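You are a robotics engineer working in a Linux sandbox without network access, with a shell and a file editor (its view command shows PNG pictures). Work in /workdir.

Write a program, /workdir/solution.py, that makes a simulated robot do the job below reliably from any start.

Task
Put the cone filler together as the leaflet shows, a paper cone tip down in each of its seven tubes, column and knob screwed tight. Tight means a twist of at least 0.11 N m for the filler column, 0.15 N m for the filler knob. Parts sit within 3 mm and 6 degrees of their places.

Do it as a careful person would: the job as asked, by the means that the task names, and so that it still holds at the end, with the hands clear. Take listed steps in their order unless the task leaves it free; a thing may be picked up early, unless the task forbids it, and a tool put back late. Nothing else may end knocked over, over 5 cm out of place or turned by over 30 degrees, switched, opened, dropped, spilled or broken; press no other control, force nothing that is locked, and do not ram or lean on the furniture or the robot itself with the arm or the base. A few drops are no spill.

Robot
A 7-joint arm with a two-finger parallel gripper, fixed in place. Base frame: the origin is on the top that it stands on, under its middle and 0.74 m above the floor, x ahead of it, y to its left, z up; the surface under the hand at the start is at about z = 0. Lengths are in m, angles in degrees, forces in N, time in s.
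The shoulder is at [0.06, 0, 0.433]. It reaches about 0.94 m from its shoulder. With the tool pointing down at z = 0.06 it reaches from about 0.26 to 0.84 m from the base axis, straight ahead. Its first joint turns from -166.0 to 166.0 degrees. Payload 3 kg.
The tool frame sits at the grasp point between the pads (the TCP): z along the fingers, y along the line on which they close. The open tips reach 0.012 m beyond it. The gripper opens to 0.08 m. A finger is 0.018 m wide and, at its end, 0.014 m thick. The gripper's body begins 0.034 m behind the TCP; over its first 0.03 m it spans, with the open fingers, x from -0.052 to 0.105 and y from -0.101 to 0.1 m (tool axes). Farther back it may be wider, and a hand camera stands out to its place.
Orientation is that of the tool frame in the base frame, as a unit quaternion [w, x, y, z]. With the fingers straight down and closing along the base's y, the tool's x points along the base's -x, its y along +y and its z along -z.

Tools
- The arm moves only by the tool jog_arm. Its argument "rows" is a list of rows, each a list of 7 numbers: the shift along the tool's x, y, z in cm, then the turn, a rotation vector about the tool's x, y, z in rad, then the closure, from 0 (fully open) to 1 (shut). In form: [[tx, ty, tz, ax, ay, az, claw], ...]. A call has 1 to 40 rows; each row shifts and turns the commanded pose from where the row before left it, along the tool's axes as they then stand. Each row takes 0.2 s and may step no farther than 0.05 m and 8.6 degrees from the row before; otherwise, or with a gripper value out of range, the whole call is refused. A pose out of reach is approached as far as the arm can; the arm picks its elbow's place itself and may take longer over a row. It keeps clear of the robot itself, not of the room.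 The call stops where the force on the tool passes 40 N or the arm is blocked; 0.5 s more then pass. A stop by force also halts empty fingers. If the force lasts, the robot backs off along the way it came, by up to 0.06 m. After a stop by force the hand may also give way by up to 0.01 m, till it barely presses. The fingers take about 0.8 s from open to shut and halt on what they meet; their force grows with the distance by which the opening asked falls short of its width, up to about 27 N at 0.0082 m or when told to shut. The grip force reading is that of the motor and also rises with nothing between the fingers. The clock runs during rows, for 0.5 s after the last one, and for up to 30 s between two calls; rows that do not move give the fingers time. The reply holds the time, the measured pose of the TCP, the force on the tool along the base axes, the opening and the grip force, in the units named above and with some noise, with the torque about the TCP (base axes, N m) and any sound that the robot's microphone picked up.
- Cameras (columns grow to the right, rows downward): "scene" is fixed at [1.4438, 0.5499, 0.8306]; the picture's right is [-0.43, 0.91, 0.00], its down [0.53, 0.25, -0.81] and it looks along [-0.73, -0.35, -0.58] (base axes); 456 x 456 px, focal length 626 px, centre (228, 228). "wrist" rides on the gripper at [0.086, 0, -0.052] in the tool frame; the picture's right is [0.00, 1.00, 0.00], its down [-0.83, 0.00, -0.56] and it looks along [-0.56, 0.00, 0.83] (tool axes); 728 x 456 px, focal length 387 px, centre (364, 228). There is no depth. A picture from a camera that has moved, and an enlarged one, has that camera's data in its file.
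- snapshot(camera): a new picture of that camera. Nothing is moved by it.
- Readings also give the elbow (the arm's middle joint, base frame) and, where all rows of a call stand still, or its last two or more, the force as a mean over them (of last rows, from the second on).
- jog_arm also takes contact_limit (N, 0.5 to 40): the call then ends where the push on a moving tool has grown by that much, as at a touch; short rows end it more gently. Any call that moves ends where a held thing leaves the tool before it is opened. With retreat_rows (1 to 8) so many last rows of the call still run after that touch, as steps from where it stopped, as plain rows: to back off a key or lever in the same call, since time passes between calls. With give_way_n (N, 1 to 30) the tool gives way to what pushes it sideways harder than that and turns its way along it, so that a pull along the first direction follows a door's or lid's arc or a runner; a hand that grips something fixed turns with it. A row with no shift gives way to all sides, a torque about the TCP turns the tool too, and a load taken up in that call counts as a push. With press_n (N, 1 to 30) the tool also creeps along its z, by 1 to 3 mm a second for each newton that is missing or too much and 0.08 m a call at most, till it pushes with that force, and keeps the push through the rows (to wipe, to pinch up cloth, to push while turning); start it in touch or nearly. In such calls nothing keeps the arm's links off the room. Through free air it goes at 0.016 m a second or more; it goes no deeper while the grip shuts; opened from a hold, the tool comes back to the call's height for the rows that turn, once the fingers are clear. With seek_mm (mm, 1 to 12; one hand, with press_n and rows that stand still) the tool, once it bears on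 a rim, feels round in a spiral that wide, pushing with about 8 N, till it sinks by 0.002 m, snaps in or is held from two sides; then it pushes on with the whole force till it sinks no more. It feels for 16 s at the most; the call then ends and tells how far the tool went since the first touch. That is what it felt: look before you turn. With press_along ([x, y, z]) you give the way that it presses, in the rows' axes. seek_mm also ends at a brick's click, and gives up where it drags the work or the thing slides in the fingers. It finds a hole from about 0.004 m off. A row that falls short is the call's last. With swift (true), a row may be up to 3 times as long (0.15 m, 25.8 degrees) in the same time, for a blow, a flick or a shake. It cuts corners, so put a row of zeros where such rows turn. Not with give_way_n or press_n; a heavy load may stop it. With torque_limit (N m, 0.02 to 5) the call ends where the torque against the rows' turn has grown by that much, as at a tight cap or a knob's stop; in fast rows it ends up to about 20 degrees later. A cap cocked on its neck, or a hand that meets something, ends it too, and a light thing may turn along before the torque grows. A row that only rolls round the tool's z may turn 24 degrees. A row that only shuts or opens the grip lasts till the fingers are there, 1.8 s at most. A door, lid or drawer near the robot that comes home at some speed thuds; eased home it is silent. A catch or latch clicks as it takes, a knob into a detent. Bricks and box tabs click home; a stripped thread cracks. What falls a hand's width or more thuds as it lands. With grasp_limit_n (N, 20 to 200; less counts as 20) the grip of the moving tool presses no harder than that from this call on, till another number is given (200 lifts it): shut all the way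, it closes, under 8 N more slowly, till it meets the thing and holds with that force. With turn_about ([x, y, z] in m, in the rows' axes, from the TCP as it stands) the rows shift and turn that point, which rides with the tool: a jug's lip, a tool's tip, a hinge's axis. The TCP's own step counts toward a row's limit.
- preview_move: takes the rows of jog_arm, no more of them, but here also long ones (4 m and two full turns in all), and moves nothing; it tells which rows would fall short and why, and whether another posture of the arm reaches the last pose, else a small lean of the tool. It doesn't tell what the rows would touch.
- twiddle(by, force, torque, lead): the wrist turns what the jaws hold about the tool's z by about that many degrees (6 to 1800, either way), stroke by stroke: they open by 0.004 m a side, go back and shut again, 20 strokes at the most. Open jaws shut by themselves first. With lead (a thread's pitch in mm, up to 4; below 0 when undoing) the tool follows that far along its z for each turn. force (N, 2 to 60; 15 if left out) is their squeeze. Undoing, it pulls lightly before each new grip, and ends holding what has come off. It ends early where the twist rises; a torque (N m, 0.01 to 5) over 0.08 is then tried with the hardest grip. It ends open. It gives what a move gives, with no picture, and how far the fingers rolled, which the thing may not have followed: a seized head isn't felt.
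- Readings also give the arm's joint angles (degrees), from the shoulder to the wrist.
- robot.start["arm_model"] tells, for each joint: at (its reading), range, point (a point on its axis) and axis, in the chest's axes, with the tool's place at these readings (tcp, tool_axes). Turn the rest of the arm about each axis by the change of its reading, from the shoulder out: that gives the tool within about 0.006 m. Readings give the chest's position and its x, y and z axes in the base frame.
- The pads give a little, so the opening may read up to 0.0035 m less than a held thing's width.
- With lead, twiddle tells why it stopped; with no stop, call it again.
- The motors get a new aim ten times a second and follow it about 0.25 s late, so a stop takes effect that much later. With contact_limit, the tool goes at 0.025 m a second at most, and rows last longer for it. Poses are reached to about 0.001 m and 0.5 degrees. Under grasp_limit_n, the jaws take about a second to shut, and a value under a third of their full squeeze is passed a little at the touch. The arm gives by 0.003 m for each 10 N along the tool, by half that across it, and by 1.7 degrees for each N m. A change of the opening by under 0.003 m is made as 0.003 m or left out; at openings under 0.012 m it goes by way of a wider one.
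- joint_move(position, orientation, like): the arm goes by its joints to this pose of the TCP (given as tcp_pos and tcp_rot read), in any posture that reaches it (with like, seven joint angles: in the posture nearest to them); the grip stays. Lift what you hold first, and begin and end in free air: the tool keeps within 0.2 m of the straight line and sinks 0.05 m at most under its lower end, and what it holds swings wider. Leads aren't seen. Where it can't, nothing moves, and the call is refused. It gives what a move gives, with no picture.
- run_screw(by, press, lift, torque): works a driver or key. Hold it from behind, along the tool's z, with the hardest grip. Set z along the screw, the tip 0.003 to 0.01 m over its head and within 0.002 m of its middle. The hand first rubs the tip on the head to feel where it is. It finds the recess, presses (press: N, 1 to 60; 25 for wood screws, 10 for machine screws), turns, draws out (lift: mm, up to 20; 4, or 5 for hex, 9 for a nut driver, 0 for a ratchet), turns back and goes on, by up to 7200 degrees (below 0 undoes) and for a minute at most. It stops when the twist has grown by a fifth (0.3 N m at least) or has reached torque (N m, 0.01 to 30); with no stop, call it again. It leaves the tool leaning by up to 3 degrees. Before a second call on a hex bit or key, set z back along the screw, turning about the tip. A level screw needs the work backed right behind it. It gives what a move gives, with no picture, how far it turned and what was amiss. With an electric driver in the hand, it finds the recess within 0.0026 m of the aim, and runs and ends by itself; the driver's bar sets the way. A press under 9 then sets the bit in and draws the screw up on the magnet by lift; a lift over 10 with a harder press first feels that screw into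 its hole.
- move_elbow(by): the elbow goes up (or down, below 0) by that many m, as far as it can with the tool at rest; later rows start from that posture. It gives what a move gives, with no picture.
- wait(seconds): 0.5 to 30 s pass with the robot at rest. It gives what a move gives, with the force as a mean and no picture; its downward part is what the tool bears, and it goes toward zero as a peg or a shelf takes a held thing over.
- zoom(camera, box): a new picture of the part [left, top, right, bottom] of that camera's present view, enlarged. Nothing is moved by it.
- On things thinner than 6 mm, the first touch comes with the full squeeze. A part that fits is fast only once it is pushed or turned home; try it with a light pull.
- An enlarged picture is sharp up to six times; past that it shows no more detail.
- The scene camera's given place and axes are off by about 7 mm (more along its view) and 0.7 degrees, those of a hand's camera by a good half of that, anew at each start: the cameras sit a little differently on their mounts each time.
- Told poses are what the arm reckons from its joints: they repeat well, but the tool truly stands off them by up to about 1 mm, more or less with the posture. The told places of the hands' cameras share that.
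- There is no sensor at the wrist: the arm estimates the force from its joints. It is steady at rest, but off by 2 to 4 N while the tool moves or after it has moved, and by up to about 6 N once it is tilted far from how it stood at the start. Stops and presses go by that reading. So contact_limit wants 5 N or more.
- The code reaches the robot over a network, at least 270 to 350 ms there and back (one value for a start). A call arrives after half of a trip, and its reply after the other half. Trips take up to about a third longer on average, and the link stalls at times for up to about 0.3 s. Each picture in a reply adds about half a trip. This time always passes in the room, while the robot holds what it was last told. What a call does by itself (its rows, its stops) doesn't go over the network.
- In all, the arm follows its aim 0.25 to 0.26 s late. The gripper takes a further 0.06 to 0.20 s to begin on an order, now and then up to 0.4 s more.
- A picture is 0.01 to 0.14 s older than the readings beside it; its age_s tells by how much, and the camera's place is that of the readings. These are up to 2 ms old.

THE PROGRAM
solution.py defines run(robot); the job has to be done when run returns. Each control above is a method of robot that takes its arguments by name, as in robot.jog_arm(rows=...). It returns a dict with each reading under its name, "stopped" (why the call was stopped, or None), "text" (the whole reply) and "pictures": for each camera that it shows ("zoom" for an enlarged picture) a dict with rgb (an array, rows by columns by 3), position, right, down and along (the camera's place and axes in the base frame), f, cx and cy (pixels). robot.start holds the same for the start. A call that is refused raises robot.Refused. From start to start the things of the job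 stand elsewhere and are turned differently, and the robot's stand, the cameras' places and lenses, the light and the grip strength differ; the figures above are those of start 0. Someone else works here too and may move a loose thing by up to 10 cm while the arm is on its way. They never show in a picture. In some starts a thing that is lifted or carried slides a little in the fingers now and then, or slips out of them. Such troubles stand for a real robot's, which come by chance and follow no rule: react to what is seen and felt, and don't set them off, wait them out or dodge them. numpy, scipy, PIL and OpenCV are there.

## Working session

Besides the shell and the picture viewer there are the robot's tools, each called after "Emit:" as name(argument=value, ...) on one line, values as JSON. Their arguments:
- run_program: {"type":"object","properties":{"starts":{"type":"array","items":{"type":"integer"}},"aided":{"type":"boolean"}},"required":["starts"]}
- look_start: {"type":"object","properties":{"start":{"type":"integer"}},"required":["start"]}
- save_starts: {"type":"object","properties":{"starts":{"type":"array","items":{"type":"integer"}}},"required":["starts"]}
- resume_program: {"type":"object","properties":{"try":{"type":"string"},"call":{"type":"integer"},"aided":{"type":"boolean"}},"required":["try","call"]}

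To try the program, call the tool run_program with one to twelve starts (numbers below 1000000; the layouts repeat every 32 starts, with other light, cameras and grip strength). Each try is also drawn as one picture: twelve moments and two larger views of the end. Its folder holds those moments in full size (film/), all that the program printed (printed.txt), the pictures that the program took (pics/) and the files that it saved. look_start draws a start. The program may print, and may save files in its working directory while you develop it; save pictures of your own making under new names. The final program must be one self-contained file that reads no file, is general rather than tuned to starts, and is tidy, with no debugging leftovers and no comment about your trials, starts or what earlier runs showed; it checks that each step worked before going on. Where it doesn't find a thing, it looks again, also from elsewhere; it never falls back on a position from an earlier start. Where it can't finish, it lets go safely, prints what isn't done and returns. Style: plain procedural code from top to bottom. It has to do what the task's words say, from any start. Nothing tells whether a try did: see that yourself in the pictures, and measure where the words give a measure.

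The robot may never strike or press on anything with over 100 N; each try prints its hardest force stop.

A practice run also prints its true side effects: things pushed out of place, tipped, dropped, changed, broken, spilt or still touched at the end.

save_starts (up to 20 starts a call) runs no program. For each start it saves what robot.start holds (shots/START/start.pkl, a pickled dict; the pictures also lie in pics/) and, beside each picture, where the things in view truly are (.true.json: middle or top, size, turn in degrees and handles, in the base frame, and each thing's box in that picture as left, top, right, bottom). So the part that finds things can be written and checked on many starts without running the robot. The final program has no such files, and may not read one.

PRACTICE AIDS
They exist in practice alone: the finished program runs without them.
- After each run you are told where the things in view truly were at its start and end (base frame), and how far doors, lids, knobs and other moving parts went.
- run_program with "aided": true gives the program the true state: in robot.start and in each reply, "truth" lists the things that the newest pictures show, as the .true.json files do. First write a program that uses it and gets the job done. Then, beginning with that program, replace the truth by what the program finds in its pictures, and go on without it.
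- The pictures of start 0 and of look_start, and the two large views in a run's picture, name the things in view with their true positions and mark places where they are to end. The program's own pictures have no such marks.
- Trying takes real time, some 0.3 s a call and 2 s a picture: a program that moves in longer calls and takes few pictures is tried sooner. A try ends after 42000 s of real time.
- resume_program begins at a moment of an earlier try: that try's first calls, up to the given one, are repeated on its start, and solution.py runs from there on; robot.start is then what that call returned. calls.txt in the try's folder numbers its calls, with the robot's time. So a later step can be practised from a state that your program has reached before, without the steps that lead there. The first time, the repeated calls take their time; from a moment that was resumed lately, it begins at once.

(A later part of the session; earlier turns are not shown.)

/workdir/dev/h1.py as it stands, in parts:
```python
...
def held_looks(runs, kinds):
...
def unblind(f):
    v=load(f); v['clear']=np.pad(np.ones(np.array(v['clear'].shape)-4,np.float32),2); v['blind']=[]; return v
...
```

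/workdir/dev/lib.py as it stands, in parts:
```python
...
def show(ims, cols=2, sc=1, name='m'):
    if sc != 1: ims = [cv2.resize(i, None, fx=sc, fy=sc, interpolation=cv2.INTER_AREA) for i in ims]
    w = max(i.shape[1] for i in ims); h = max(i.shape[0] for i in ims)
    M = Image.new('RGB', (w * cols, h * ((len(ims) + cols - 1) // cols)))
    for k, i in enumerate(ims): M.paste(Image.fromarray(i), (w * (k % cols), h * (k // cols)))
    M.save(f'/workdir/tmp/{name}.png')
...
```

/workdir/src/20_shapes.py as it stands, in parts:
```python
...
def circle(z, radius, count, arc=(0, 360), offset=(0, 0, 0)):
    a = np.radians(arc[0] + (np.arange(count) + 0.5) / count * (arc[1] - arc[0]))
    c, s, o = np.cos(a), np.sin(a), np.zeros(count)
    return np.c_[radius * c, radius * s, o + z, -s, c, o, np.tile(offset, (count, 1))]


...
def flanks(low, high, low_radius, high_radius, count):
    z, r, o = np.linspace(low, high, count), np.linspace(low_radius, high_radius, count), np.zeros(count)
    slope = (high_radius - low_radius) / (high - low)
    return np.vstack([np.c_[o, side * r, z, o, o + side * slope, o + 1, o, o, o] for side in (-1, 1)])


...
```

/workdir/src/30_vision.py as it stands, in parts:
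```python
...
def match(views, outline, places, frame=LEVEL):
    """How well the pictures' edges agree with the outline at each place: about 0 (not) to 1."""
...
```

```bash
cd /workdir; cat src/75_pick.py src/80_place.py src/90_run.py
```

```text
# ---------------------------------------------------------------- picking up

# Height of the grip over the part's foot, the part's width there, and the opening on the way in.
GRIP = {'column': (0.0975, 0.014, 0.03), 'disc': (0.0185, 0.03, 0.045), 'tube': (0.1, 0.019, 0.028),
        'cone': (0.092, 0.0115, 0.022), 'dish': (0.0245, 0.03, 0.045), 'knob': (0.02, 0.031, 0.044)}
# Height of the part's foot when it is let go on the filler, and the opening that lets it go.
RELEASE = {'column': (0.028, 0.024), 'disc': (0.103, 0.04), 'tube': (0.016, 0.024),
           'cone': (0.045, 0.02), 'dish': (0.117, 0.04), 'knob': (0.15, 0.044)}
SCREWED = ('column', 'knob')
LEANS = (0, 7, 14, 21, 28, 35, -7, -14)
ENLARGE = {'base': 1.0, 'disc': 1.0, 'dish': 1.0, 'column': 1.4, 'tube': 1.5, 'cone': 1.5, 'knob': 1.7}
SURE = {'base': 0.45, 'disc': 0.5, 'dish': 0.5, 'column': 0.45, 'tube': 0.45, 'cone': 0.55, 'knob': 0.7}


def raised(stance, height):
    return stance + [0, 0, height, 0, 0]


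def ranked_stances(points, place, opening, lean, headings=None, favourite=0):
    """Stances with the tool at a place, and their costs: the roomiest and easiest first."""
    radial, points = bearing(place - SHOULDER), around(points, place)
    headings = radial + np.arange(-180, 180, 12) if headings is None else headings
    stances = [np.array([*place, heading, lean]) for heading in headings]
    costs = [crowding(s, opening, points) + abs(wrap(s[3] - radial - favourite)) / (30 if favourite else 180) for s in stances]
    return [(costs[k], stances[k]) for k in np.argsort(costs) if costs[k] < np.inf]


def seat_stances(job, part, seat, place, lean, headings=None):
    """Stances in which to let a part go at its seat. The column is in the way of those beside it only."""
    kind = part['kind']
    points = obstacles(job, [part] + ([] if kind in ('tube', 'cone') else parts_of(job, 'column', 'set')))
    return ranked_stances(points, place, RELEASE[kind][1], lean, headings, 100 if kind in SCREWED else 0)


def grip_stances(job, part, seat):
    """Ways to take a part, with a lean that also suits its seat on the filler: the best first."""
    kind, options = part['kind'], []
    height, _, opening = GRIP[kind]
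    points = obstacles(job, [part])
    for lean in LEANS + ((42, 49) if kind in ('tube', 'cone') else ()):
        ends = seat_stances(job, part, seat, flat(seat) + UP * (RELEASE[kind][0] + height), lean)
        lift = 0 if kind in SLIM else 0.007 * np.sin(np.radians(abs(lean)))
        slant = max(lean / 12, -lean / 3) * (1 if kind in ('tube', 'cone') else 3)
        options += [(cost + ends[0][0] + slant + min(least_strain(raised(stance, 0.07)), 50), stance)
                    for cost, stance in ranked_stances(points, part['place'] + UP * (height + lift), opening, lean)[:5] if ends]
    options.sort(key=lambda option: option[0])
    log('grips', [(round(float(c), 1), s[3:].round().tolist()) for c, s in options[:3]])
    return [stance for _, stance in options]


def sight(job, part, reach, earlier=()):
    """Looks for a part close to where it was, with the help of earlier views; returns the view."""
    kind = part['kind']
    view = look(job, part['place'] + UP * (GRIP[kind][0] * 0.8), ENLARGE[kind])
    score, place, frame = locate([view], OUTLINE[kind], part['place'], reach, 2e-5)
    if earlier and gap(place, part['place']) < 0.003:
        _, place, frame = refine([view, *earlier], OUTLINE[kind], place, frame, 2e-5)
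    log('sight', kind, round(score, 2), mm(place - part['place']), mm(place))
    if score < SURE[kind] - (0.15 if earlier else 0):
        raise Trouble(f'the {kind} is not where it was')
    part['place'], part['frame'] = place, frame
    return view


def shut_on(job, kind):
    """Closes the jaws on a part: on paper as lightly as they can, else with all their force."""
    width = set_jaws(job, 0, grasp_limit_n=20 if kind == 'cone' else 200)
    if not -0.004 < width - GRIP[kind][1] < 0.003:
        set_jaws(job, GRIP[kind][2])
        raise Trouble(f'the jaws missed the {kind}')


def pick_up(job, part, seat):
    kind = part['kind']
    set_jaws(job, GRIP[kind][2])
    for stance in grip_stances(job, part, seat)[:6]:
        if travel(job, raised(stance, 0.07)):
            break
    else:
        raise Trouble(f'the {kind} is out of reach')
    offset = stance[:3] - part['place']
    view = sight(job, part, 0.015)
    move(job, part['place'] + UP * (BULK[kind][-1][1] + 0.024))
    sight(job, part, 0.003, [view])
    if not any(move(job, part['place'] + offset, step=0.004, contact_limit=8) for _ in range(2)):
        raise Trouble(f'the hand met something on its way down to the {kind}')
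    shut_on(job, kind)
    if kind in SLIM:
        job['fixed'] = np.vstack([job['fixed'], pillar(part['place'], *HOLDER)])
    part.update(state='held', knocked=False, offset=job['axes'].T @ (part['place'] - job['place']) * [1, 0, 1],
                turn=job['axes'].T @ part['frame'])
    job['held'] = part
    move(job, job['aim'][0] + UP * 0.035, step=0.01)


def hand_view(view, kind):
    """A view given in the tool's frame, where a held part stands still. Slim parts show in front of the fingers."""
    place, axes = view['tool']
    fingers = [] if kind in SLIM else [(cloud - place) @ axes for cloud in view['blind']]
    return make_view(view, (view['eye'] - place) @ axes, axes.T @ view['axes'], fingers)


def likeliest_hold(views, held):
    """Tries how the held part may have slid or pivoted; returns the offset and turn that suit the views best.

    A slim part that slid looks much like one that pivoted, which it seldom does unless it met something.
    """
    coarse, whole = [shrink(view, np.zeros(3), 0.0005) for view in views], HELD_OUTLINE[held['kind']]
    outline = whole[~whole[:, 6:].any(1)]
    best = (match(coarse, outline, held['offset'], held['turn'])[0] + 0.1, held['offset'], held['turn'])
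    sideways = [0.0] if held['kind'] in SLIM else np.arange(-0.008, 0.0081, 0.001)
    aside, along = (a.ravel() for a in np.meshgrid(sideways, np.arange(-0.02, 0.04, 0.0005)))
    for pitch in np.arange(-24, 24.1, 0.75):
        frame = tip(pitch) @ held['turn']
        offsets = tip(pitch) @ held['offset'] + np.outer(aside, np.cross([0, 1, 0], frame[:, 2])) - np.outer(along, frame[:, 2])
        doubt = abs(aside) * 10 + abs(pitch) * 0.003 + (0 if held['knocked'] else 0.12 * (abs(pitch) > 1) + 0.06 * (along < -0.002))
        scores = match(coarse, outline, offsets, frame) - doubt
        if scores.max() > best[0]:
            best = (scores.max(), offsets[scores.argmax()], frame)
    return search(coarse, whole, *best[1:])[1:]


def fit_hold(views, kind, offset, frame):
    """Fits a near guess of the held part's offset and turn to the views: score, offset, turn."""
    def pose(v):
        return v[:3] + turn(v[3:6]) @ offset, turn(v[3:6]) @ frame @ spin(v[6])

    spread = [0.0003, 0.0003, 0.0005] + ([0.002] * 3 if kind == 'knob' else [0.005, 0.008, 0.005]) + [3]
    numbers, _ = fit_edges(lambda v: [(view, HELD_OUTLINE[kind], *pose(v)) for view in views], np.zeros(7), spread)
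    return match([shrink(view, np.zeros(3), 0.0005) for view in views], HELD_OUTLINE[kind], *pose(numbers))[0], *pose(numbers)


def check_hold(job):
    """Looks how the part lies in the fingers, twice if it seems to have moved; returns the view past it."""
    held, view = job['held'], look(job)
    views = [hand_view(view, held['kind'])]
    offset, frame = likeliest_hold(views, held)
    if np.linalg.norm(offset - held['offset']) > 0.0025:
        rise(job, 0.04)
        view = look(job)
        views.append(hand_view(view, held['kind']))
        offset, frame = likeliest_hold(views, held)
    score, offset, frame = fit_hold(views, held['kind'], offset, frame)
    log('held', held['kind'], len(views), 'score %.2f' % score, 'moved', mm(offset - held['offset']), 'turned', np.degrees(Rotation.from_matrix(frame @ held['turn'].T).as_rotvec()).round(1), 'offset', mm(offset), 'SLID' * int(np.linalg.norm(offset - held['offset']) > 0.0025))
    held.update(offset=offset, turn=frame, knocked=False)
    return past_held(job, view)


# ---------------------------------------------------------------- putting in

# Height of each part's foot in the finished filler, and of the mouth that it has to find.
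SEAT = {'column': BASE_TOP, 'disc': 0.062, 'tube': 0.01, 'cone': 0.0145, 'dish': 0.116, 'knob': 0.142}
MOUTH = {'column': 0.034, 'disc': 0.152, 'tube': 0.066, 'cone': 0.115, 'dish': 0.152, 'knob': 0.152}
# The twist that the screws are given, and the least that they then have to stand.
TWIST = {'column': (0.16, 0.125), 'knob': (0.22, 0.17)}
LEAD = 0.00125


def seat_of(job, kind, hole):
    base = job['base']
    return base['place'] + UP * SEAT[kind] + (0 if hole is None else base['frame'] @ HOLES[hole])


def lifted(outline, height):
    return outline + np.r_[0, 0, height, np.zeros(6)]


def held_lean(job):
    x, _, z = job['held']['turn'][:, 2]
    return np.degrees(np.arctan2(x, -z))


def holding(job, foot, heading):
    """The tool's pose that has the held part upright with its foot at a place."""
    axes = tool_axes([0, 0, 0, heading, held_lean(job)])
    axes = turn(np.cross(axes @ job['held']['turn'][:, 2], UP)) @ axes
    return foot - axes @ job['held']['offset'], axes


def lined_up(job, frame):
    """The headings at which the held part's holes lie over those of a frame."""
    axes = holding(job, np.zeros(3), 0)[1]
    return bearing(frame[:, 0]) - bearing(axes @ job['held']['turn'][:, 0]) + np.arange(7) * PITCH


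def carry(job, seat, height, frame=None):
    """Brings the held part upright to a height over a seat; returns the hand's heading."""
    part = job['held']
    place = flat(seat) + UP * holding(job, UP * RELEASE[part['kind']][0], 0)[0][2]
    options = seat_stances(job, part, seat, place, held_lean(job), None if frame is None else lined_up(job, frame))
    log('ends', [(round(float(c), 1), s[3:].round().tolist()) for c, s in options[:3]])
    for _, stance in options[:4]:
        if travel(job, stance_of(*holding(job, flat(seat) + UP * height, stance[3]))):
            return stance[3]
    raise Trouble(f"the {part['kind']} could not be brought to the filler")


def steer(job, foot, heading, step=0.003):
    """Takes the held part's foot to a place, aiming off by as much as the arm lags sideways."""
    lag = flat(held_pose(job, job['aim'])[0] - held_pose(job)[0])
    return move(job, *holding(job, foot + lag, heading), step=step, contact_limit=6)


def lower(job, foot, heading, step=0.003):
    """Lowers the held part until its foot is at a place or it meets something twice; tells whether it got there."""
    if not steer(job, foot, heading, step):
        rise(job, 0.002)
        steer(job, foot, heading, step)
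    log('lowered', mm(held_pose(job)[0] - foot))
    return held_pose(job)[0][2] < foot[2] + 0.002


def feel_in(job):
    """Feels round with the held part for the hole under it."""
    take_readings(job, job['robot'].jog_arm(rows=[[0] * 6 + [job['claw']]] * 3, press_n=7, seek_mm=4,
                                            press_along=(job['axes'].T @ -UP).tolist()))


def sink(job, foot, heading, step=0.003):
    """Lowers the held part into a hole, and feels for it if it meets the rim; tells whether it went in."""
    arrived = lower(job, foot, heading, step)
    if arrived or job['held']['kind'] == 'cone':
        return arrived
    feel_in(job)
    reached = held_pose(job)[0]
    log('FELT', mm(reached - foot))
    return reached[2] < foot[2] + 0.002 or lower(job, flat(reached) + UP * foot[2], heading, step)


def find_mouth(job, view, kind, seat):
    """Where this view puts the way in to a seat, and the seat itself."""
    base = job['base']
    if kind in ('disc', 'dish'):
        outline = np.vstack([OUTLINE['base'][:40], lifted(OUTLINE['disc'][:40], SEAT['disc'])][:1 + (kind == 'dish')])
        shown = inside(view, trace(view, outline, base['place'][None], LEVEL)[0]).mean()
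        score = search([shrink(view, seat, 0.001)], outline, grid(base['place'], 0.002, 0.0005))[0] * 0.6 / np.clip(shown, 0.01, 0.6)
        log('filler seen', round(shown, 2), round(score, 2))
        if shown > 0.1 and score < 0.3:
            raise Trouble('the filler is not where it was')
        return flat(seat), flat(seat)
    mark = {'column': 'base', 'tube': 'disc', 'cone': 'tube', 'knob': 'dish'}[kind]
    guess = flat(seat if kind == 'cone' else base['place']) + UP * SEAT.get(mark, 0)
    score, place, frame = locate([view], OUTLINE[mark], guess, 0.005, 0.0007)
    log('mouth', mark, round(score, 2), mm(place - guess), round(wrap(bearing(frame[:, 0]) - bearing(base['frame'][:, 0]), PITCH), 1))
    if score < 0.3:
        raise Trouble('the filler is not where it was')
    seat = flat(seat + place - guess)
    mouths = flat(place) + HOLES @ frame.T
    return mouths[gap(mouths, seat).argmin()] if kind == 'tube' else seat, seat


def set_on_thread(job, axis, heading):
    """Lowers the held column or knob onto its stud and starts its thread; tells whether it went on.

    The thread pulls the part true with a jerk as it takes, so the hand is centred first.
    """
    kind = job['held']['kind']
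    lower(job, axis + UP * SEAT[kind], heading, 0.002)
    if kind == 'knob' or held_pose(job)[0][2] > RELEASE[kind][0] + 0.0025:
        feel_in(job)
    foot = held_pose(job)[0]
    log('FOOT', mm(foot - axis))
    if not -0.005 < foot[2] - RELEASE[kind][0] < 0.0025 or (kind == 'column' and gap(foot, axis) > 0.002):
        return False
    for _ in range(3):
        steer(job, foot if kind == 'knob' else axis + UP * foot[2], heading)
    log('settled', mm(held_pose(job)[0] - axis))
    down = job['axes'].T @ -UP
    rows = [[*(down * 0.004), *(down * 0.07), job['claw']]] * 20
    take_readings(job, job['robot'].jog_arm(rows=np.array(rows).tolist(), turn_about=job['held']['offset'].tolist()))
    return True


def set_in(job, mouth, seat, heading):
    """Lowers the held part through a mouth to where it is let go; tells whether it got there."""
    kind = job['held']['kind']
    for height in (0.008, 0.003):
        steer(job, mouth + UP * (MOUTH[kind] + height), heading, 0.01)
    if kind in SCREWED:
        return set_on_thread(job, mouth, heading)
    if not sink(job, mouth + UP * (MOUTH[kind] - 0.01), heading):
        return False
    if kind == 'tube':
        lower(job, seat + UP * (BASE_TOP + 0.005), heading, 0.005)
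    return sink(job, (seat if kind in SLIM else flat(held_pose(job)[0])) + UP * RELEASE[kind][0], heading, 0.004)


def put_in(job, seat):
    """Brings the held part to its seat and sets it in; returns the hand's heading."""
    part, kind = job['held'], job['held']['kind']
    frame = job['base']['frame'] if kind in ('disc', 'dish') else None
    for _ in range(4):
        offset, heading = part['offset'], carry(job, seat, 0.175, frame)
        for height in {'column': (0.08, 0.047), 'tube': (0.14, 0.08), 'cone': (0.135,)}.get(kind, (0.175,)):
            if height < 0.175 and not lower(job, flat(seat) + UP * height, heading, 0.01):
                part['knocked'] = True
                rise(job, 0.02)
            mouth, seat = find_mouth(job, check_hold(job), kind, seat)
            if np.linalg.norm(part['offset'] - offset) > 0.004:
                break
        else:
            if frame is not None:
                heading += min(wrap(lined_up(job, frame) - heading), key=abs)
            if set_in(job, mouth, seat, heading):
                return heading
            log('NOT IN')
            part['knocked'] = True
            rise(job, MOUTH[kind] + 0.015 - held_pose(job)[0][2])
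    raise Trouble(f'the {kind} would not go in')


def let_go(job, place, state):
    part, job['held'] = job['held'], None
    part.update(state=state, place=place)
    set_jaws(job, RELEASE[part['kind']][1])
    return part


def stands_twist(job, twist):
    """Takes hold and turns on; tells whether the twist rose that high."""
    opening = job['reply']['gripper_width']
    set_jaws(job, 0)
    reply = job['robot'].jog_arm(rows=[[0, 0, 0, 0, 0, 0.035, 1]] * 25, torque_limit=twist)
    take_readings(job, reply)
    set_jaws(job, opening)
    return 'torque' in str(reply['stopped']) or 'twist' in str(reply['stopped'])


def unwind(job, place, heading):
    """Turns the open hand back, against the sense of screwing in, and brings it down to a place."""
    now = stance_of(*job['aim'])[3]
    for share in (0.5, 1.0):
        move(job, place + UP * 0.002, tool_axes([0, 0, 0, now + share * ((heading - now + 60) % 360 - 60), 0]))
    move(job, place, contact_limit=8)


def screw_down(job, part, heading):
    """Turns a part that stands on its thread until it is tight."""
    kind, foot = part['kind'], part['place'].copy()
    wanted, least = TWIST[kind]
    unwind(job, foot + UP * GRIP[kind][0], heading)
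    for _ in range(7):
        to_go = (foot[2] - SEAT[kind]) / LEAD * 360
        reply = job['robot'].twiddle(by=float(np.clip(to_go + 200, 450, 900)), force=60, torque=wanted, lead=LEAD * 1000)
        take_readings(job, reply)
        job['claw'] = 1 - reply['gripper_width'] / 0.08
        foot[2] = max(SEAT[kind], foot[2] - reply['fingers rolled'] / 360 * LEAD)
        unwind(job, foot + UP * GRIP[kind][0], heading)
        if (reply['stopped'] or foot[2] == SEAT[kind]) and stands_twist(job, least):
            return
    raise Trouble(f'the {kind} did not come tight')


def check_seat(job, part, seat):
    """Draws the hand up and looks whether the part sits in its seat."""
    kind = part['kind']
    rise(job, 0.05 if kind in SLIM else 0.07)
    view = look(job, seat + UP * BULK[kind][-1][1] * 0.9, ENLARGE[kind])
    outline = OUTLINE[kind][:28] if kind == 'cone' else OUTLINE[kind]
    score, place, frame = locate([view], outline, seat, 0.004, 0.0003 if kind == 'cone' else 0.002)
    log('SEATED', kind, round(score, 2), mm(place - seat), round(wrap(bearing(frame[:, 0]) - bearing(job['base']['frame'][:, 0]), PITCH), 1))
    if score < SURE[kind] - 0.1 or abs(place - seat).max() > 0.004:
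        job['parts'] = [other for other in job['parts'] if other is not part]
        raise Trouble(f'the {kind} does not sit right')
    part['place'] = seat
    if kind == 'column':
        score, place, frame = locate([look(job)], OUTLINE['base'], job['base']['place'], 0.005)
        log('base', round(score, 2), mm(place - job['base']['place']), round(wrap(bearing(frame[:, 0]) - bearing(job['base']['frame'][:, 0]), PITCH), 1))
        job['base'].update(place=place, frame=frame)


# ---------------------------------------------------------------- the job

STEPS = [('column', None), ('disc', None), *(('tube', k) for k in range(7)), *(('cone', k) for k in range(7)),
         ('dish', None), ('knob', None)]


def fit_part(job, kind, hole):
    seat = seat_of(job, kind, hole)
    if not job['held']:
        loose = parts_of(job, kind, 'loose')
        if not loose:
            raise Trouble(f'no {kind} was found')
        pick_up(job, min(loose, key=lambda part: abs(gap(part['place'], SHOULDER) - 0.5)), seat)
    heading = put_in(job, seat)
    part = let_go(job, held_pose(job)[0], 'set')
    if kind in SCREWED:
        screw_down(job, part, heading)
    check_seat(job, part, seat)


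def run(robot):
    job = {'robot': robot, 'claw': 0.0, 'mount': np.zeros(6), 'held': None, 'parts': [], 'fixed': robot_stand()}
    take_readings(job, robot.start)
    survey(job)
    for kind, hole in STEPS:
        fit_part(job, kind, hole)
```

```bash
cd /workdir; ls dev runs | head -120; cat dev/mk.py dev/dbg.py dev/y1.py dev/ed.py dev/lib.py dev/lg.sh dev/v.py dev/v2.py dev/h4.py
```

```text
dev:
cg.py
dbg.py
e1.py
e2.py
e3.py
e4.py
e5.py
ed.py
g1.py
g2.py
g3.py
g4.py
g5.py
g6.py
g7.py
g8.py
g9.py
geo.py
h1.py
h2.py
h3.py
h4.py
h5.py
h6.py
kin.py
lg.sh
lib.py
mk.py
mont.py
p1.py
t1.py
t2.py
t3.py
t4.py
t5.py
t6.py
t7.py
t8.py
tr.py
v.py
v2.py
x1.py
x10.py
x11.py
x12.py
x13.py
x14.py
x15.py
x16.py
x2.py
x3.py
x4.py
x5.py
x6.py
x7.py
x8.py
x9.py
xlib.py
y1.py

runs:
002_start1
003_start1
004_start3
005_start3
006_start3
007_start0
007_start1
007_start2
007_start4
008_start1
009_start1
010_start1
011_start1
012_start1
013_start1
014_start1
015_start1
016_start1
017_start1
018_start1
019_start1
020_start1
021_start1
022_start1
023_start1
024_start1
025_start1
026_start1
027_start1
028_start1
029_start1
030_start0
030_start2
030_start3
030_start4
031_start0
032_start0
033_start0
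033_start2
033_start3
033_start4
034_start0
034_start2
034_start3
034_start4
import sys, glob, pickle, zlib, base64
s = ''.join(open(f).read() for f in sorted(glob.glob('/workdir/src/[0-9]*.py'))) + open('/workdir/dev/dbg.py').read()
if len(sys.argv) > 2:
    f = glob.glob(f'/workdir/runs/{sys.argv[2]}*/mark_{sys.argv[3]}.pkl')[0]; b = open(f, 'rb').read()
    print(f, 'call', pickle.loads(b)[1]); s += '_STATE = %r\n' % base64.b64encode(zlib.compress(b))
open('/workdir/solution.py', 'w').write(s + open(f'/workdir/dev/{sys.argv[1]}.py').read())


import pickle as _pk, time as _time, base64 as _b64, zlib as _zl
_N = [0]; _CALLS = [0]; _T0 = _time.process_time()
np.set_printoptions(precision=4, suppress=True, linewidth=200)
def log(*a):
    with open('log.txt', 'a') as f: print(*a, file=f)
def keep(view, name, **more):
    d = {k: view[k] for k in ('rgb', 'eye', 'axes', 'f', 'cx', 'cy', 'tool', 'blind') if k in view}
    d.update(more)
    _pk.dump(d, open('%03d_%s.pkl' % (_N[0], name), 'wb')); _N[0] += 1
def mm(v): return np.round(np.asarray(v) * 1000, 1).tolist()
class _Counted:
    def __init__(s, r): s.last = ''; s.truth = None; s._r = r; s.start = r.start; s.Refused = r.Refused
    def __getattr__(s, n):
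        f = getattr(s._r, n)
        def g(**k):
            try: r = f(**k)
            except s._r.Refused as e:
                log('  REFUSED', n, str(e)[:150]); raise
            _CALLS[0] += 1; s.last = n
            if r.get('pictures'): s.truth = r.get('truth')
            if n in ('twiddle',) or k.get('seek_mm') or 'ound' in r['text'] or 'heard' in r['text']: log('  TEXT', n, ' | '.join(l for l in r['text'].split('\n') if l.split(':')[0] not in ('clock','tcp_pos','tcp_rot','contact_force','moment','gripper_width','finger_force','joint angles','elbow','chest position','chest axes')))
            return r
        return g
def mark(job, name):
    d = {k: v for k, v in job.items() if k != 'robot'}
    d['reply'] = {k: v for k, v in d['reply'].items() if k != 'pictures'}
    _pk.dump((d, _CALLS[0], {k: job['robot'].start['pictures']['wrist'][k] for k in ('f', 'cx', 'cy')}), open('mark_%s.pkl' % name, 'wb')); log('MARK', name, _CALLS[0], 'cpu %.0f' % (_time.process_time() - _T0))
def restore(robot):
    job, _CALLS[0], lens = _pk.loads(_zl.decompress(_b64.b64decode(_STATE)))
    job['robot'] = _Counted(robot); job['robot'].start = {'pictures': {'wrist': lens}}
    return job
_take = take_readings
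def take_readings(job, reply, aim=None):
    r = reply
    try: ok = _take(job, reply, aim)
    except Trouble:
        log('  #%d LOST t%.0f' % (_CALLS[0], r['clock']), mm(job['place']), r['gripper_width'], r['stopped']); raise
    log('  #%d %s t%.0f' % (_CALLS[0], getattr(job['robot'], 'last', '')[:4], r['clock']), np.round(stance_of(job['place'], job['axes']) * [1000, 1000, 1000, 1, 1], 1).tolist(), 'q', np.round(r['joint angles']).astype(int).tolist(), 'F', r['contact_force'], 'M', r['moment'], 'w', r['gripper_width'], r['finger_force'], '' if ok else 'NOT', r['stopped'] or '')
    return ok
_look = look
def look(job, *a, **k):
    v = _look(job, *a, **k); log('  look', _N[0]); tr = job['robot'].truth; keep(v, 'look', parts=job.get('parts'), mount=job['mount'], truth=tr)
    if tr and job['held']:
        th = tr['things'] if isinstance(tr, dict) else tr
        foot, frame = held_pose(job); mid = foot + frame[:, 2] * BULK[job['held']['kind']][-1][1] / 2
        t = min(th, key=lambda t: np.linalg.norm(np.array(t.get('centre', [9, 9, 9])) - mid))
        d = (np.array(t['centre']) - mid)
        log('  true', t['name'], mm(job['axes'].T @ d), 'tilt', t.get('tilt'), 'OFF' * int(np.linalg.norm(d) > 0.0028))
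    return v
def poly_angle(v, c, z, R, n):
    # yaw of an n-gon with corner radius R at height z over c
    best = []
    for a0 in np.arange(0, 360 / n, 0.5):
        P = np.array([c + spin(a0 + 360 / n * k) @ [R, 0, z] for k in range(n + 1)])
        u = project(v, P); t = np.linspace(.15, .85, 8)[:, None, None]
        px = u[:-1] * (1 - t) + u[1:] * t; d = unit(u[1:] - u[:-1]); nn = d[:, ::-1] * [1, -1]
        f = sample(v['field'], px)
        best.append((f[..., 0] * (nn[:, 0] ** 2 - nn[:, 1] ** 2) + f[..., 1] * 2 * nn[:, 0] * nn[:, 1]).mean())
    return np.argmax(best) * 0.5, round(float(max(best)), 2)
def run(robot):
    job = {'robot': _Counted(robot), 'claw': 0.0, 'mount': np.zeros(6), 'held': None, 'parts': [], 'fixed': robot_stand()}
    take_readings(job, robot.start)
    survey(job); mark(job, 'survey')
    for kind, hole in STEPS:
        for attempt in range(3):
            log('STEP', kind, hole, attempt)
            try:
                fit_part(job, kind, hole); mark(job, '%s%s' % (kind, '' if hole is None else hole)); break
            except Trouble as t:
                log('TROUBLE', t); print(kind, hole, t); mark(job, 'trouble%d' % _CALLS[0])
                if job['held']: return
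                set_jaws(job, max(0.03, job['reply']['gripper_width']))
                take_stock(job, overviews(job, job['base']['place']))
                mark(job, 'stock%d' % _CALLS[0])
                if sum(p['kind'] == kind for p in job['parts']) < COUNT[kind]: print('missing'); return
        else: return
    print('done')
_run = run
def run(robot):
    import traceback
    try: _run(robot)
    except Exception: log(traceback.format_exc()); print('EXC', traceback.format_exc()[-300:])
def sub(f, a, b):
    f = '/workdir/src/' + f
    s = open(f).read(); assert s.count(a) == 1, (f, a, s.count(a)); open(f, 'w').write(s.replace(a, b))
def cut(f, a, b, new):
    """replace from the text a up to (not including) the text b"""
    f = '/workdir/src/' + f
    s = open(f).read(); i = s.index(a); j = s.index(b, i + 1) if b else len(s)
    open(f, 'w').write(s[:i] + new + s[j:])
import glob, pickle, json, time, sys
from PIL import Image
def log(*a): pass
def mm(v): return np.round(np.asarray(v) * 1000, 1).tolist()
for f in sorted(glob.glob('/workdir/src/[0-9]*.py')): exec(compile(open(f).read(), f, 'exec'))
def overlay(view, items, sc=1):
    im = cv2.resize(view['rgb'], None, fx=sc, fy=sc, interpolation=cv2.INTER_CUBIC)
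    for o, p, F in items:
        for u in trace(view, o, np.array(p)[None], F)[0][0]:
            if abs(u).max() < 5000: cv2.circle(im, (int((u[0] + .5) * sc), int((u[1] + .5) * sc)), 1, (0, 255, 255), -1)
    return im
def show(ims, cols=2, sc=1, name='m'):
    if sc != 1: ims = [cv2.resize(i, None, fx=sc, fy=sc, interpolation=cv2.INTER_AREA) for i in ims]
    w = max(i.shape[1] for i in ims); h = max(i.shape[0] for i in ims)
    M = Image.new('RGB', (w * cols, h * ((len(ims) + cols - 1) // cols)))
    for k, i in enumerate(ims): M.paste(Image.fromarray(i), (w * (k % cols), h * (k // cols)))
    M.save(f'/workdir/tmp/{name}.png')
def truth(i, name):
    return [t for t in json.load(open(f'/workdir/shots/{i % 32}/pics/000_scene.true.json'))['things'] if t['name'] == name]
def load(f, mount=None):
    d = pickle.load(open(f, 'rb'))
    eye, axes = (d['eye'], d['axes']) if mount is None else camera_pose(*d['tool'], mount)
    return {**d, **make_view({'rgb': d['rgb'], 'f': d['f'], 'cx': d['cx'] if 'cx' in d else d['centre'][0] + .5, 'cy': d['cy'] if 'cy' in d else d['centre'][1] + .5}, eye, axes, d.get('blind', ()))}
#!/bin/bash
# compact view of a run's log: lg.sh RUN [pattern]
for d in /workdir/runs/$1*; do echo "== $d"; grep -E "${2:-TROUBLE|SLID|LOST|FELT|FOOT|REFUSED|passed its limit|Error|blocked|out of reach|heard}" $d/log.txt | cut -c1-${3:-170}; grep STEP $d/log.txt | tail -1; grep MARK $d/log.txt | tail -1; done
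import sys
from lib import *
fs=sorted(glob.glob(f'/workdir/runs/{sys.argv[1]}*/*look.pkl')); idx=eval(sys.argv[2]) if len(sys.argv)>2 else range(len(fs))
show([pickle.load(open(fs[i],'rb'))['rgb'] for i in idx], int(sys.argv[3]) if len(sys.argv)>3 else 2, float(sys.argv[4]) if len(sys.argv)>4 else 1)
import sys
from lib import *
cols=int(sys.argv[1]); ims=[]
for run,idx in zip(sys.argv[2::2], sys.argv[3::2]):
  fs=sorted(glob.glob(f'/workdir/runs/{run}*/*look.pkl'))
  for i in eval(idx):
    v=load(fs[i]); held=[p for p in v['parts'] if p['state']=='held']
    items=[]
    if held:
        h=held[0]; pl,ax=v['tool']; items=[(HELD_OUTLINE[h['kind']], pl+ax@h['offset'], ax@h['turn'])]
    im=overlay(v,items,2)[330:, 2*364-140:2*364+140].copy()
    cv2.putText(im,str(i),(5,20),0,0.7,(255,255,255),2); ims.append(im)
show(ims,cols)
from h1 import *
for n,f,h in held_looks(sys.argv[1:],['tube','cone','disc','column','dish','knob']):
    v=hand_view(load(f),h['kind']); h={**h,'knocked':False}
    t=time.time(); o,F=likeliest_hold([v],h); s,o2,F2=fit_hold([v],h['kind'],o,F)
    print(n,h['kind'],'%.2f'%s,'search',((o-h['offset'])*1e3).round(1),'fit',((o2-h['offset'])*1e3).round(1),np.degrees(Rotation.from_matrix(F2@h['turn'].T).as_rotvec()).round(1))
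print(time.time()-t)
```

```bash
cd /workdir; grep -n "held column" runs/03[34]*/log.txt | cut -c1-200; cat dev/h1.py | head -30; cat dev/p1.py; ls runs/034_start2 | head -5; nproc
```

```text
runs/033_start0/log.txt:82:held column before 0.52 best 0.52 final 0.54 moved [0.0, -0.2, -0.4] turned [0.1 0.1 0. ] offset [0.1, -0.2, 97.4] 
runs/033_start0/log.txt:86:held column before 0.53 best 0.53 final 0.53 moved [0.2, -0.0, 0.0] turned [0.  0.1 0. ] offset [0.2, -0.2, 97.4] 
runs/033_start2/log.txt:82:held column before 0.44 best 0.44 final 0.50 moved [-1.1, -0.2, 0.7] turned [ 0.  -0.6 -0. ] offset [-0.9, -0.2, 98.4] 
runs/033_start2/log.txt:86:held column before 0.47 best 0.47 final 0.47 moved [0.0, 0.1, 0.1] turned [-0.1  0.1 -0. ] offset [-0.9, -0.2, 98.5] 
runs/033_start3/log.txt:86:held column before 0.61 best 0.61 final 0.64 moved [-0.8, 0.3, 0.2] turned [ 0.  -0.4  0. ] offset [-0.8, 0.3, 97.3] 
runs/033_start3/log.txt:90:held column before 0.67 best 0.67 final 0.66 moved [0.0, -0.0, 0.1] turned [-0.   0.1  0. ] offset [-0.8, 0.2, 97.3] 
runs/033_start4/log.txt:83:held column before 0.59 best 0.59 final 0.61 moved [0.4, 0.3, -0.2] turned [-0.   0.2  0. ] offset [0.8, 0.3, 97.0] 
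runs/033_start4/log.txt:87:held column before 0.61 best 0.61 final 0.61 moved [0.1, 0.0, -0.0] turned [-0.   0.1 -0. ] offset [1.0, 0.3, 97.0] 
runs/034_start0/log.txt:86:held column 2 score 0.36 moved [1.9, -0.3, 23.5] turned [0.4 0.7 0. ] offset [2.8, -0.3, 120.8] SLID
runs/034_start0/log.txt:99:held column 2 score 0.60 moved [1.0, -0.3, 2.1] turned [ 0.1  0.2 -0. ] offset [3.8, -0.5, 122.9] 
runs/034_start0/log.txt:105:held column 1 score 0.61 moved [0.2, -0.1, -0.2] turned [ 0. -0. -0.] offset [4.0, -0.6, 122.6] 
runs/034_start2/log.txt:84:held column 1 score 0.50 moved [-0.4, 0.0, 0.4] turned [ 0.1 -0.2 -0. ] offset [-0.6, 0.0, 97.7] 
runs/034_start2/log.txt:90:held column 1 score 0.49 moved [0.0, -0.0, 0.0] turned [ 0.1  0.  -0. ] offset [-0.6, -0.0, 97.7] 
runs/034_start3/log.txt:87:held column 1 score 0.64 moved [-0.6, -0.5, 0.1] turned [ 0.1 -0.3  0. ] offset [-0.4, -0.5, 97.5] 
runs/034_start3/log.txt:93:held column 1 score 0.63 moved [0.0, 0.0, 0.1] turned [-0.   0.1  0. ] offset [-0.3, -0.5, 97.6] 
runs/034_start4/log.txt:85:held column 1 score 0.61 moved [0.7, -0.0, -0.1] turned [-0.1  0.3 -0. ] offset [0.4, -0.0, 97.1] 
runs/034_start4/log.txt:91:held column 1 score 0.61 moved [0.1, -0.1, 0.0] turned [ 0.   0.1 -0. ] offset [0.5, -0.1, 97.1] 
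from lib import *
def held_looks(runs, kinds):
    out=[]
    for run in runs:
        for d in sorted(glob.glob(f'/workdir/runs/{run}*')):
            first=None
            for f in sorted(glob.glob(d+'/*look.pkl')):
                raw=pickle.load(open(f,'rb')); held=[p for p in (raw.get('parts') or []) if p['state']=='held']
                if not held: first=None; continue
                if first is None: first=held[0]
                if first['kind'] in kinds: out.append((f.split('/')[-2][-6:]+':'+f.split('/')[-1][:3], f, first))
    return out
def unblind(f):
    v=load(f); v['clear']=np.pad(np.ones(np.array(v['clear'].shape)-4,np.float32),2); v['blind']=[]; return v
if __name__=='__main__':
    L=[(n,unblind(f),h) for n,f,h in held_looks(['033'],['tube'])]
    L=[x for x in L if x[0] not in ('start4:039','start4:040','start4:041','start2:032','start2:033','start2:034')]
    print(len(L))
    def mean(o, sub=L): return np.mean([match([v],o,v['tool'][0]+v['tool'][1]@h['offset'],v['tool'][1]@h['turn'])[0] for n,v,h in sub])
    for st in ('start0','start2','start4'):
        S=[x for x in L if x[0].startswith(st)]
        print(st)
        print(' flank', [(round(r*1e3,1),round(mean(flanks(0.01,0.06,r,r,12),S),2)) for r in np.arange(0.0086,0.0101,0.0002)])
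        print(' tip', [(round(z*1e3,1),round(mean(circle(z,0.0093,20,(-60,60)),S),2)) for z in np.arange(-0.003,0.0101,0.001)])
        for arc in ((-50,50),(130,230),(60,120)):
            print(' top',arc, [(round(r*1e3,1),round(mean(circle(0.105,r,20,arc),S),2)) for r in np.arange(0.006,0.0111,0.0004)])
from lib import *
def log(*a): pass
def mm(v): return v
NAME={'base':'filler base','disc':'guide disc','tube':'cone tube','cone':'paper cone','dish':None,'knob':'filler knob','column':'filler column'}
def job_of(i):
    th=json.load(open(f'/workdir/shots/{i}/pics/000_scene.true.json'))['things']; parts=[]
    for t in th:
        k=[k for k in ('base','disc','tube','dish','knob','column') if k in t['name']] or (['cone'] if t['name']=='paper cone' else [])
        if k: parts.append({'kind':k[0],'place':np.array([*t['centre'][:2],t['foot_top_z'][0]]),'frame':LEVEL,'state':'set' if k[0]=='base' else 'loose'})
    return {'parts':parts,'base':[p for p in parts if p['kind']=='base'][0],'fixed':robot_stand(),'held':None,'reply':{'gripper_width':0.03}}
if __name__=='__main__':
  for i in eval(sys.argv[1]):
    job=job_of(i); out=[]
    for kind,hole in STEPS:
        loose=parts_of(job,kind,'loose')
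        if not loose: continue
        part=min(loose,key=lambda p: abs(gap(p['place'],SHOULDER)-0.5)); seat=seat_of(job,kind,hole)
        g=grip_stances(job,part,seat)[0]; c,q=route(way_up(g,0.285 if kind in SLIM else 0.205))
        if c>12 or abs(q[:,4]).max()>100 or q[:,3].max()>165:
            out.append('%s r%.2f lean%d c%.0f q4 %s q5 %s'%(kind,gap(part['place'],0),g[4],c,q is not None and q[:,3].max().round(),q is not None and abs(q[:,4]).max().round()))
        part.update(state='set',place=seat)
    print(i,'base r%.2f'%gap(job['base']['place'],0),out,flush=True)
000_look.pkl
001_look.pkl
002_look.pkl
003_look.pkl
004_look.pkl
2
```

```bash
cd /workdir/dev; cat > h7.py <<'E'
from h1 import *
L=[(n,unblind(f),h) for n,f,h in held_looks(['033','034_start2','034_start3','034_start4'],['column'])]
print(len(L))
def mean(o, sub=L): return np.mean([match([v],o,v['tool'][0]+v['tool'][1]@h['offset'],v['tool'][1]@h['turn'])[0] for n,v,h in sub])
print(' flank', [(round(r*1e3,1),round(mean(flanks(0.004,0.036,r,r,12)),2)) for r in np.arange(0.010,0.013,0.0002)])
for r in (0.0112,0.0118): print(' ring',r, [(round(z*1e3,1),round(mean(circle(z,r,20,(-60,60))),2)) for z in np.arange(-0.003,0.045,0.0015)])
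show([v['rgb'][200:,364-110:364+110] for n,v,h in L[:12:2]],6,1.3)
E
python3 h7.py
```

```text
14
 flank [(np.float64(10.0), np.float64(0.31)), (np.float64(10.2), np.float64(0.34)), (np.float64(10.4), np.float64(0.37)), (np.float64(10.6), np.float64(0.4)), (np.float64(10.8), np.float64(0.42)), (np.float64(11.0), np.float64(0.46)), (np.float64(11.2), np.float64(0.51)), (np.float64(11.4), np.float64(0.58)), (np.float64(11.6), np.float64(0.64)), (np.float64(11.8), np.float64(0.67)), (np.float64(12.0), np.float64(0.67)), (np.float64(12.2), np.float64(0.63)), (np.float64(12.4), np.float64(0.54)), (np.float64(12.6), np.float64(0.42)), (np.float64(12.8), np.float64(0.29))]
 ring 0.0112 [(np.float64(-3.0), np.float64(0.51)), (np.float64(-1.5), np.float64(0.71)), (np.float64(0.0), np.float64(0.62)), (np.float64(1.5), np.float64(0.33)), (np.float64(3.0), np.float64(0.03)), (np.float64(4.5), np.float64(-0.06)), (np.float64(6.0), np.float64(-0.05)), (np.float64(7.5), np.float64(0.03)), (np.float64(9.0), np.float64(0.36)), (np.float64(10.5), np.float64(0.76)), (np.float64(12.0), np.float64(0.62)), (np.float64(13.5), np.float64(0.23)), (np.float64(15.0), np.float64(0.51)), (np.float64(16.5), np.float64(0.46)), (np.float64(18.0), np.float64(0.2)), (np.float64(19.5), np.float64(0.05)), (np.float64(21.0), np.float64(0.0)), (np.float64(22.5), np.float64(0.04)), (np.float64(24.0), np.float64(0.03)), (np.float64(25.5), np.float64(0.01)), (np.float64(27.0), np.float64(-0.03)), (np.float64(28.5), np.float64(-0.02)), (np.float64(30.0), np.float64(-0.01)), (np.float64(31.5), np.float64(-0.01)), (np.float64(33.0), np.float64(-0.02)), (np.float64(34.5), np.float64(-0.02)), (np.float64(36.0), np.float64(0.13)), (np.float64(37.5), np.float64(0.6)), (np.float64(39.0), np.float64(0.88)), (np.float64(40.5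), np.float64(0.76)), (np.float64(42.0), np.float64(0.22)), (np.float64(43.5), np.float64(0.27))]
 ring 0.0118 [(np.float64(-3.0), np.float64(0.17)), (np.float64(-1.5), np.float64(0.57)), (np.float64(0.0), np.float64(0.74)), (np.float64(1.5), np.float64(0.63)), (np.float64(3.0), np.float64(0.32)), (np.float64(4.5), np.float64(0.03)), (np.float64(6.0), np.float64(-0.04)), (np.float64(7.5), np.float64(-0.03)), (np.float64(9.0), np.float64(0.03)), (np.float64(10.5), np.float64(0.46)), (np.float64(12.0), np.float64(0.79)), (np.float64(13.5), np.float64(0.55)), (np.float64(15.0), np.float64(0.22)), (np.float64(16.5), np.float64(0.49)), (np.float64(18.0), np.float64(0.4)), (np.float64(19.5), np.float64(0.18)), (np.float64(21.0), np.float64(0.07)), (np.float64(22.5), np.float64(0.04)), (np.float64(24.0), np.float64(0.04)), (np.float64(25.5), np.float64(0.02)), (np.float64(27.0), np.float64(0.02)), (np.float64(28.5), np.float64(-0.02)), (np.float64(30.0), np.float64(-0.0)), (np.float64(31.5), np.float64(-0.01)), (np.float64(33.0), np.float64(-0.0)), (np.float64(34.5), np.float64(-0.01)), (np.float64(36.0), np.float64(0.0)), (np.float64(37.5), np.float64(0.23)), (np.float64(39.0), np.float64(0.74)), (np.float64(40.5), np.float64(0.88)), (np.float64(42.0), np.float64(0.6)), (np.float64(43.5), np.float64(0.28))]
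```

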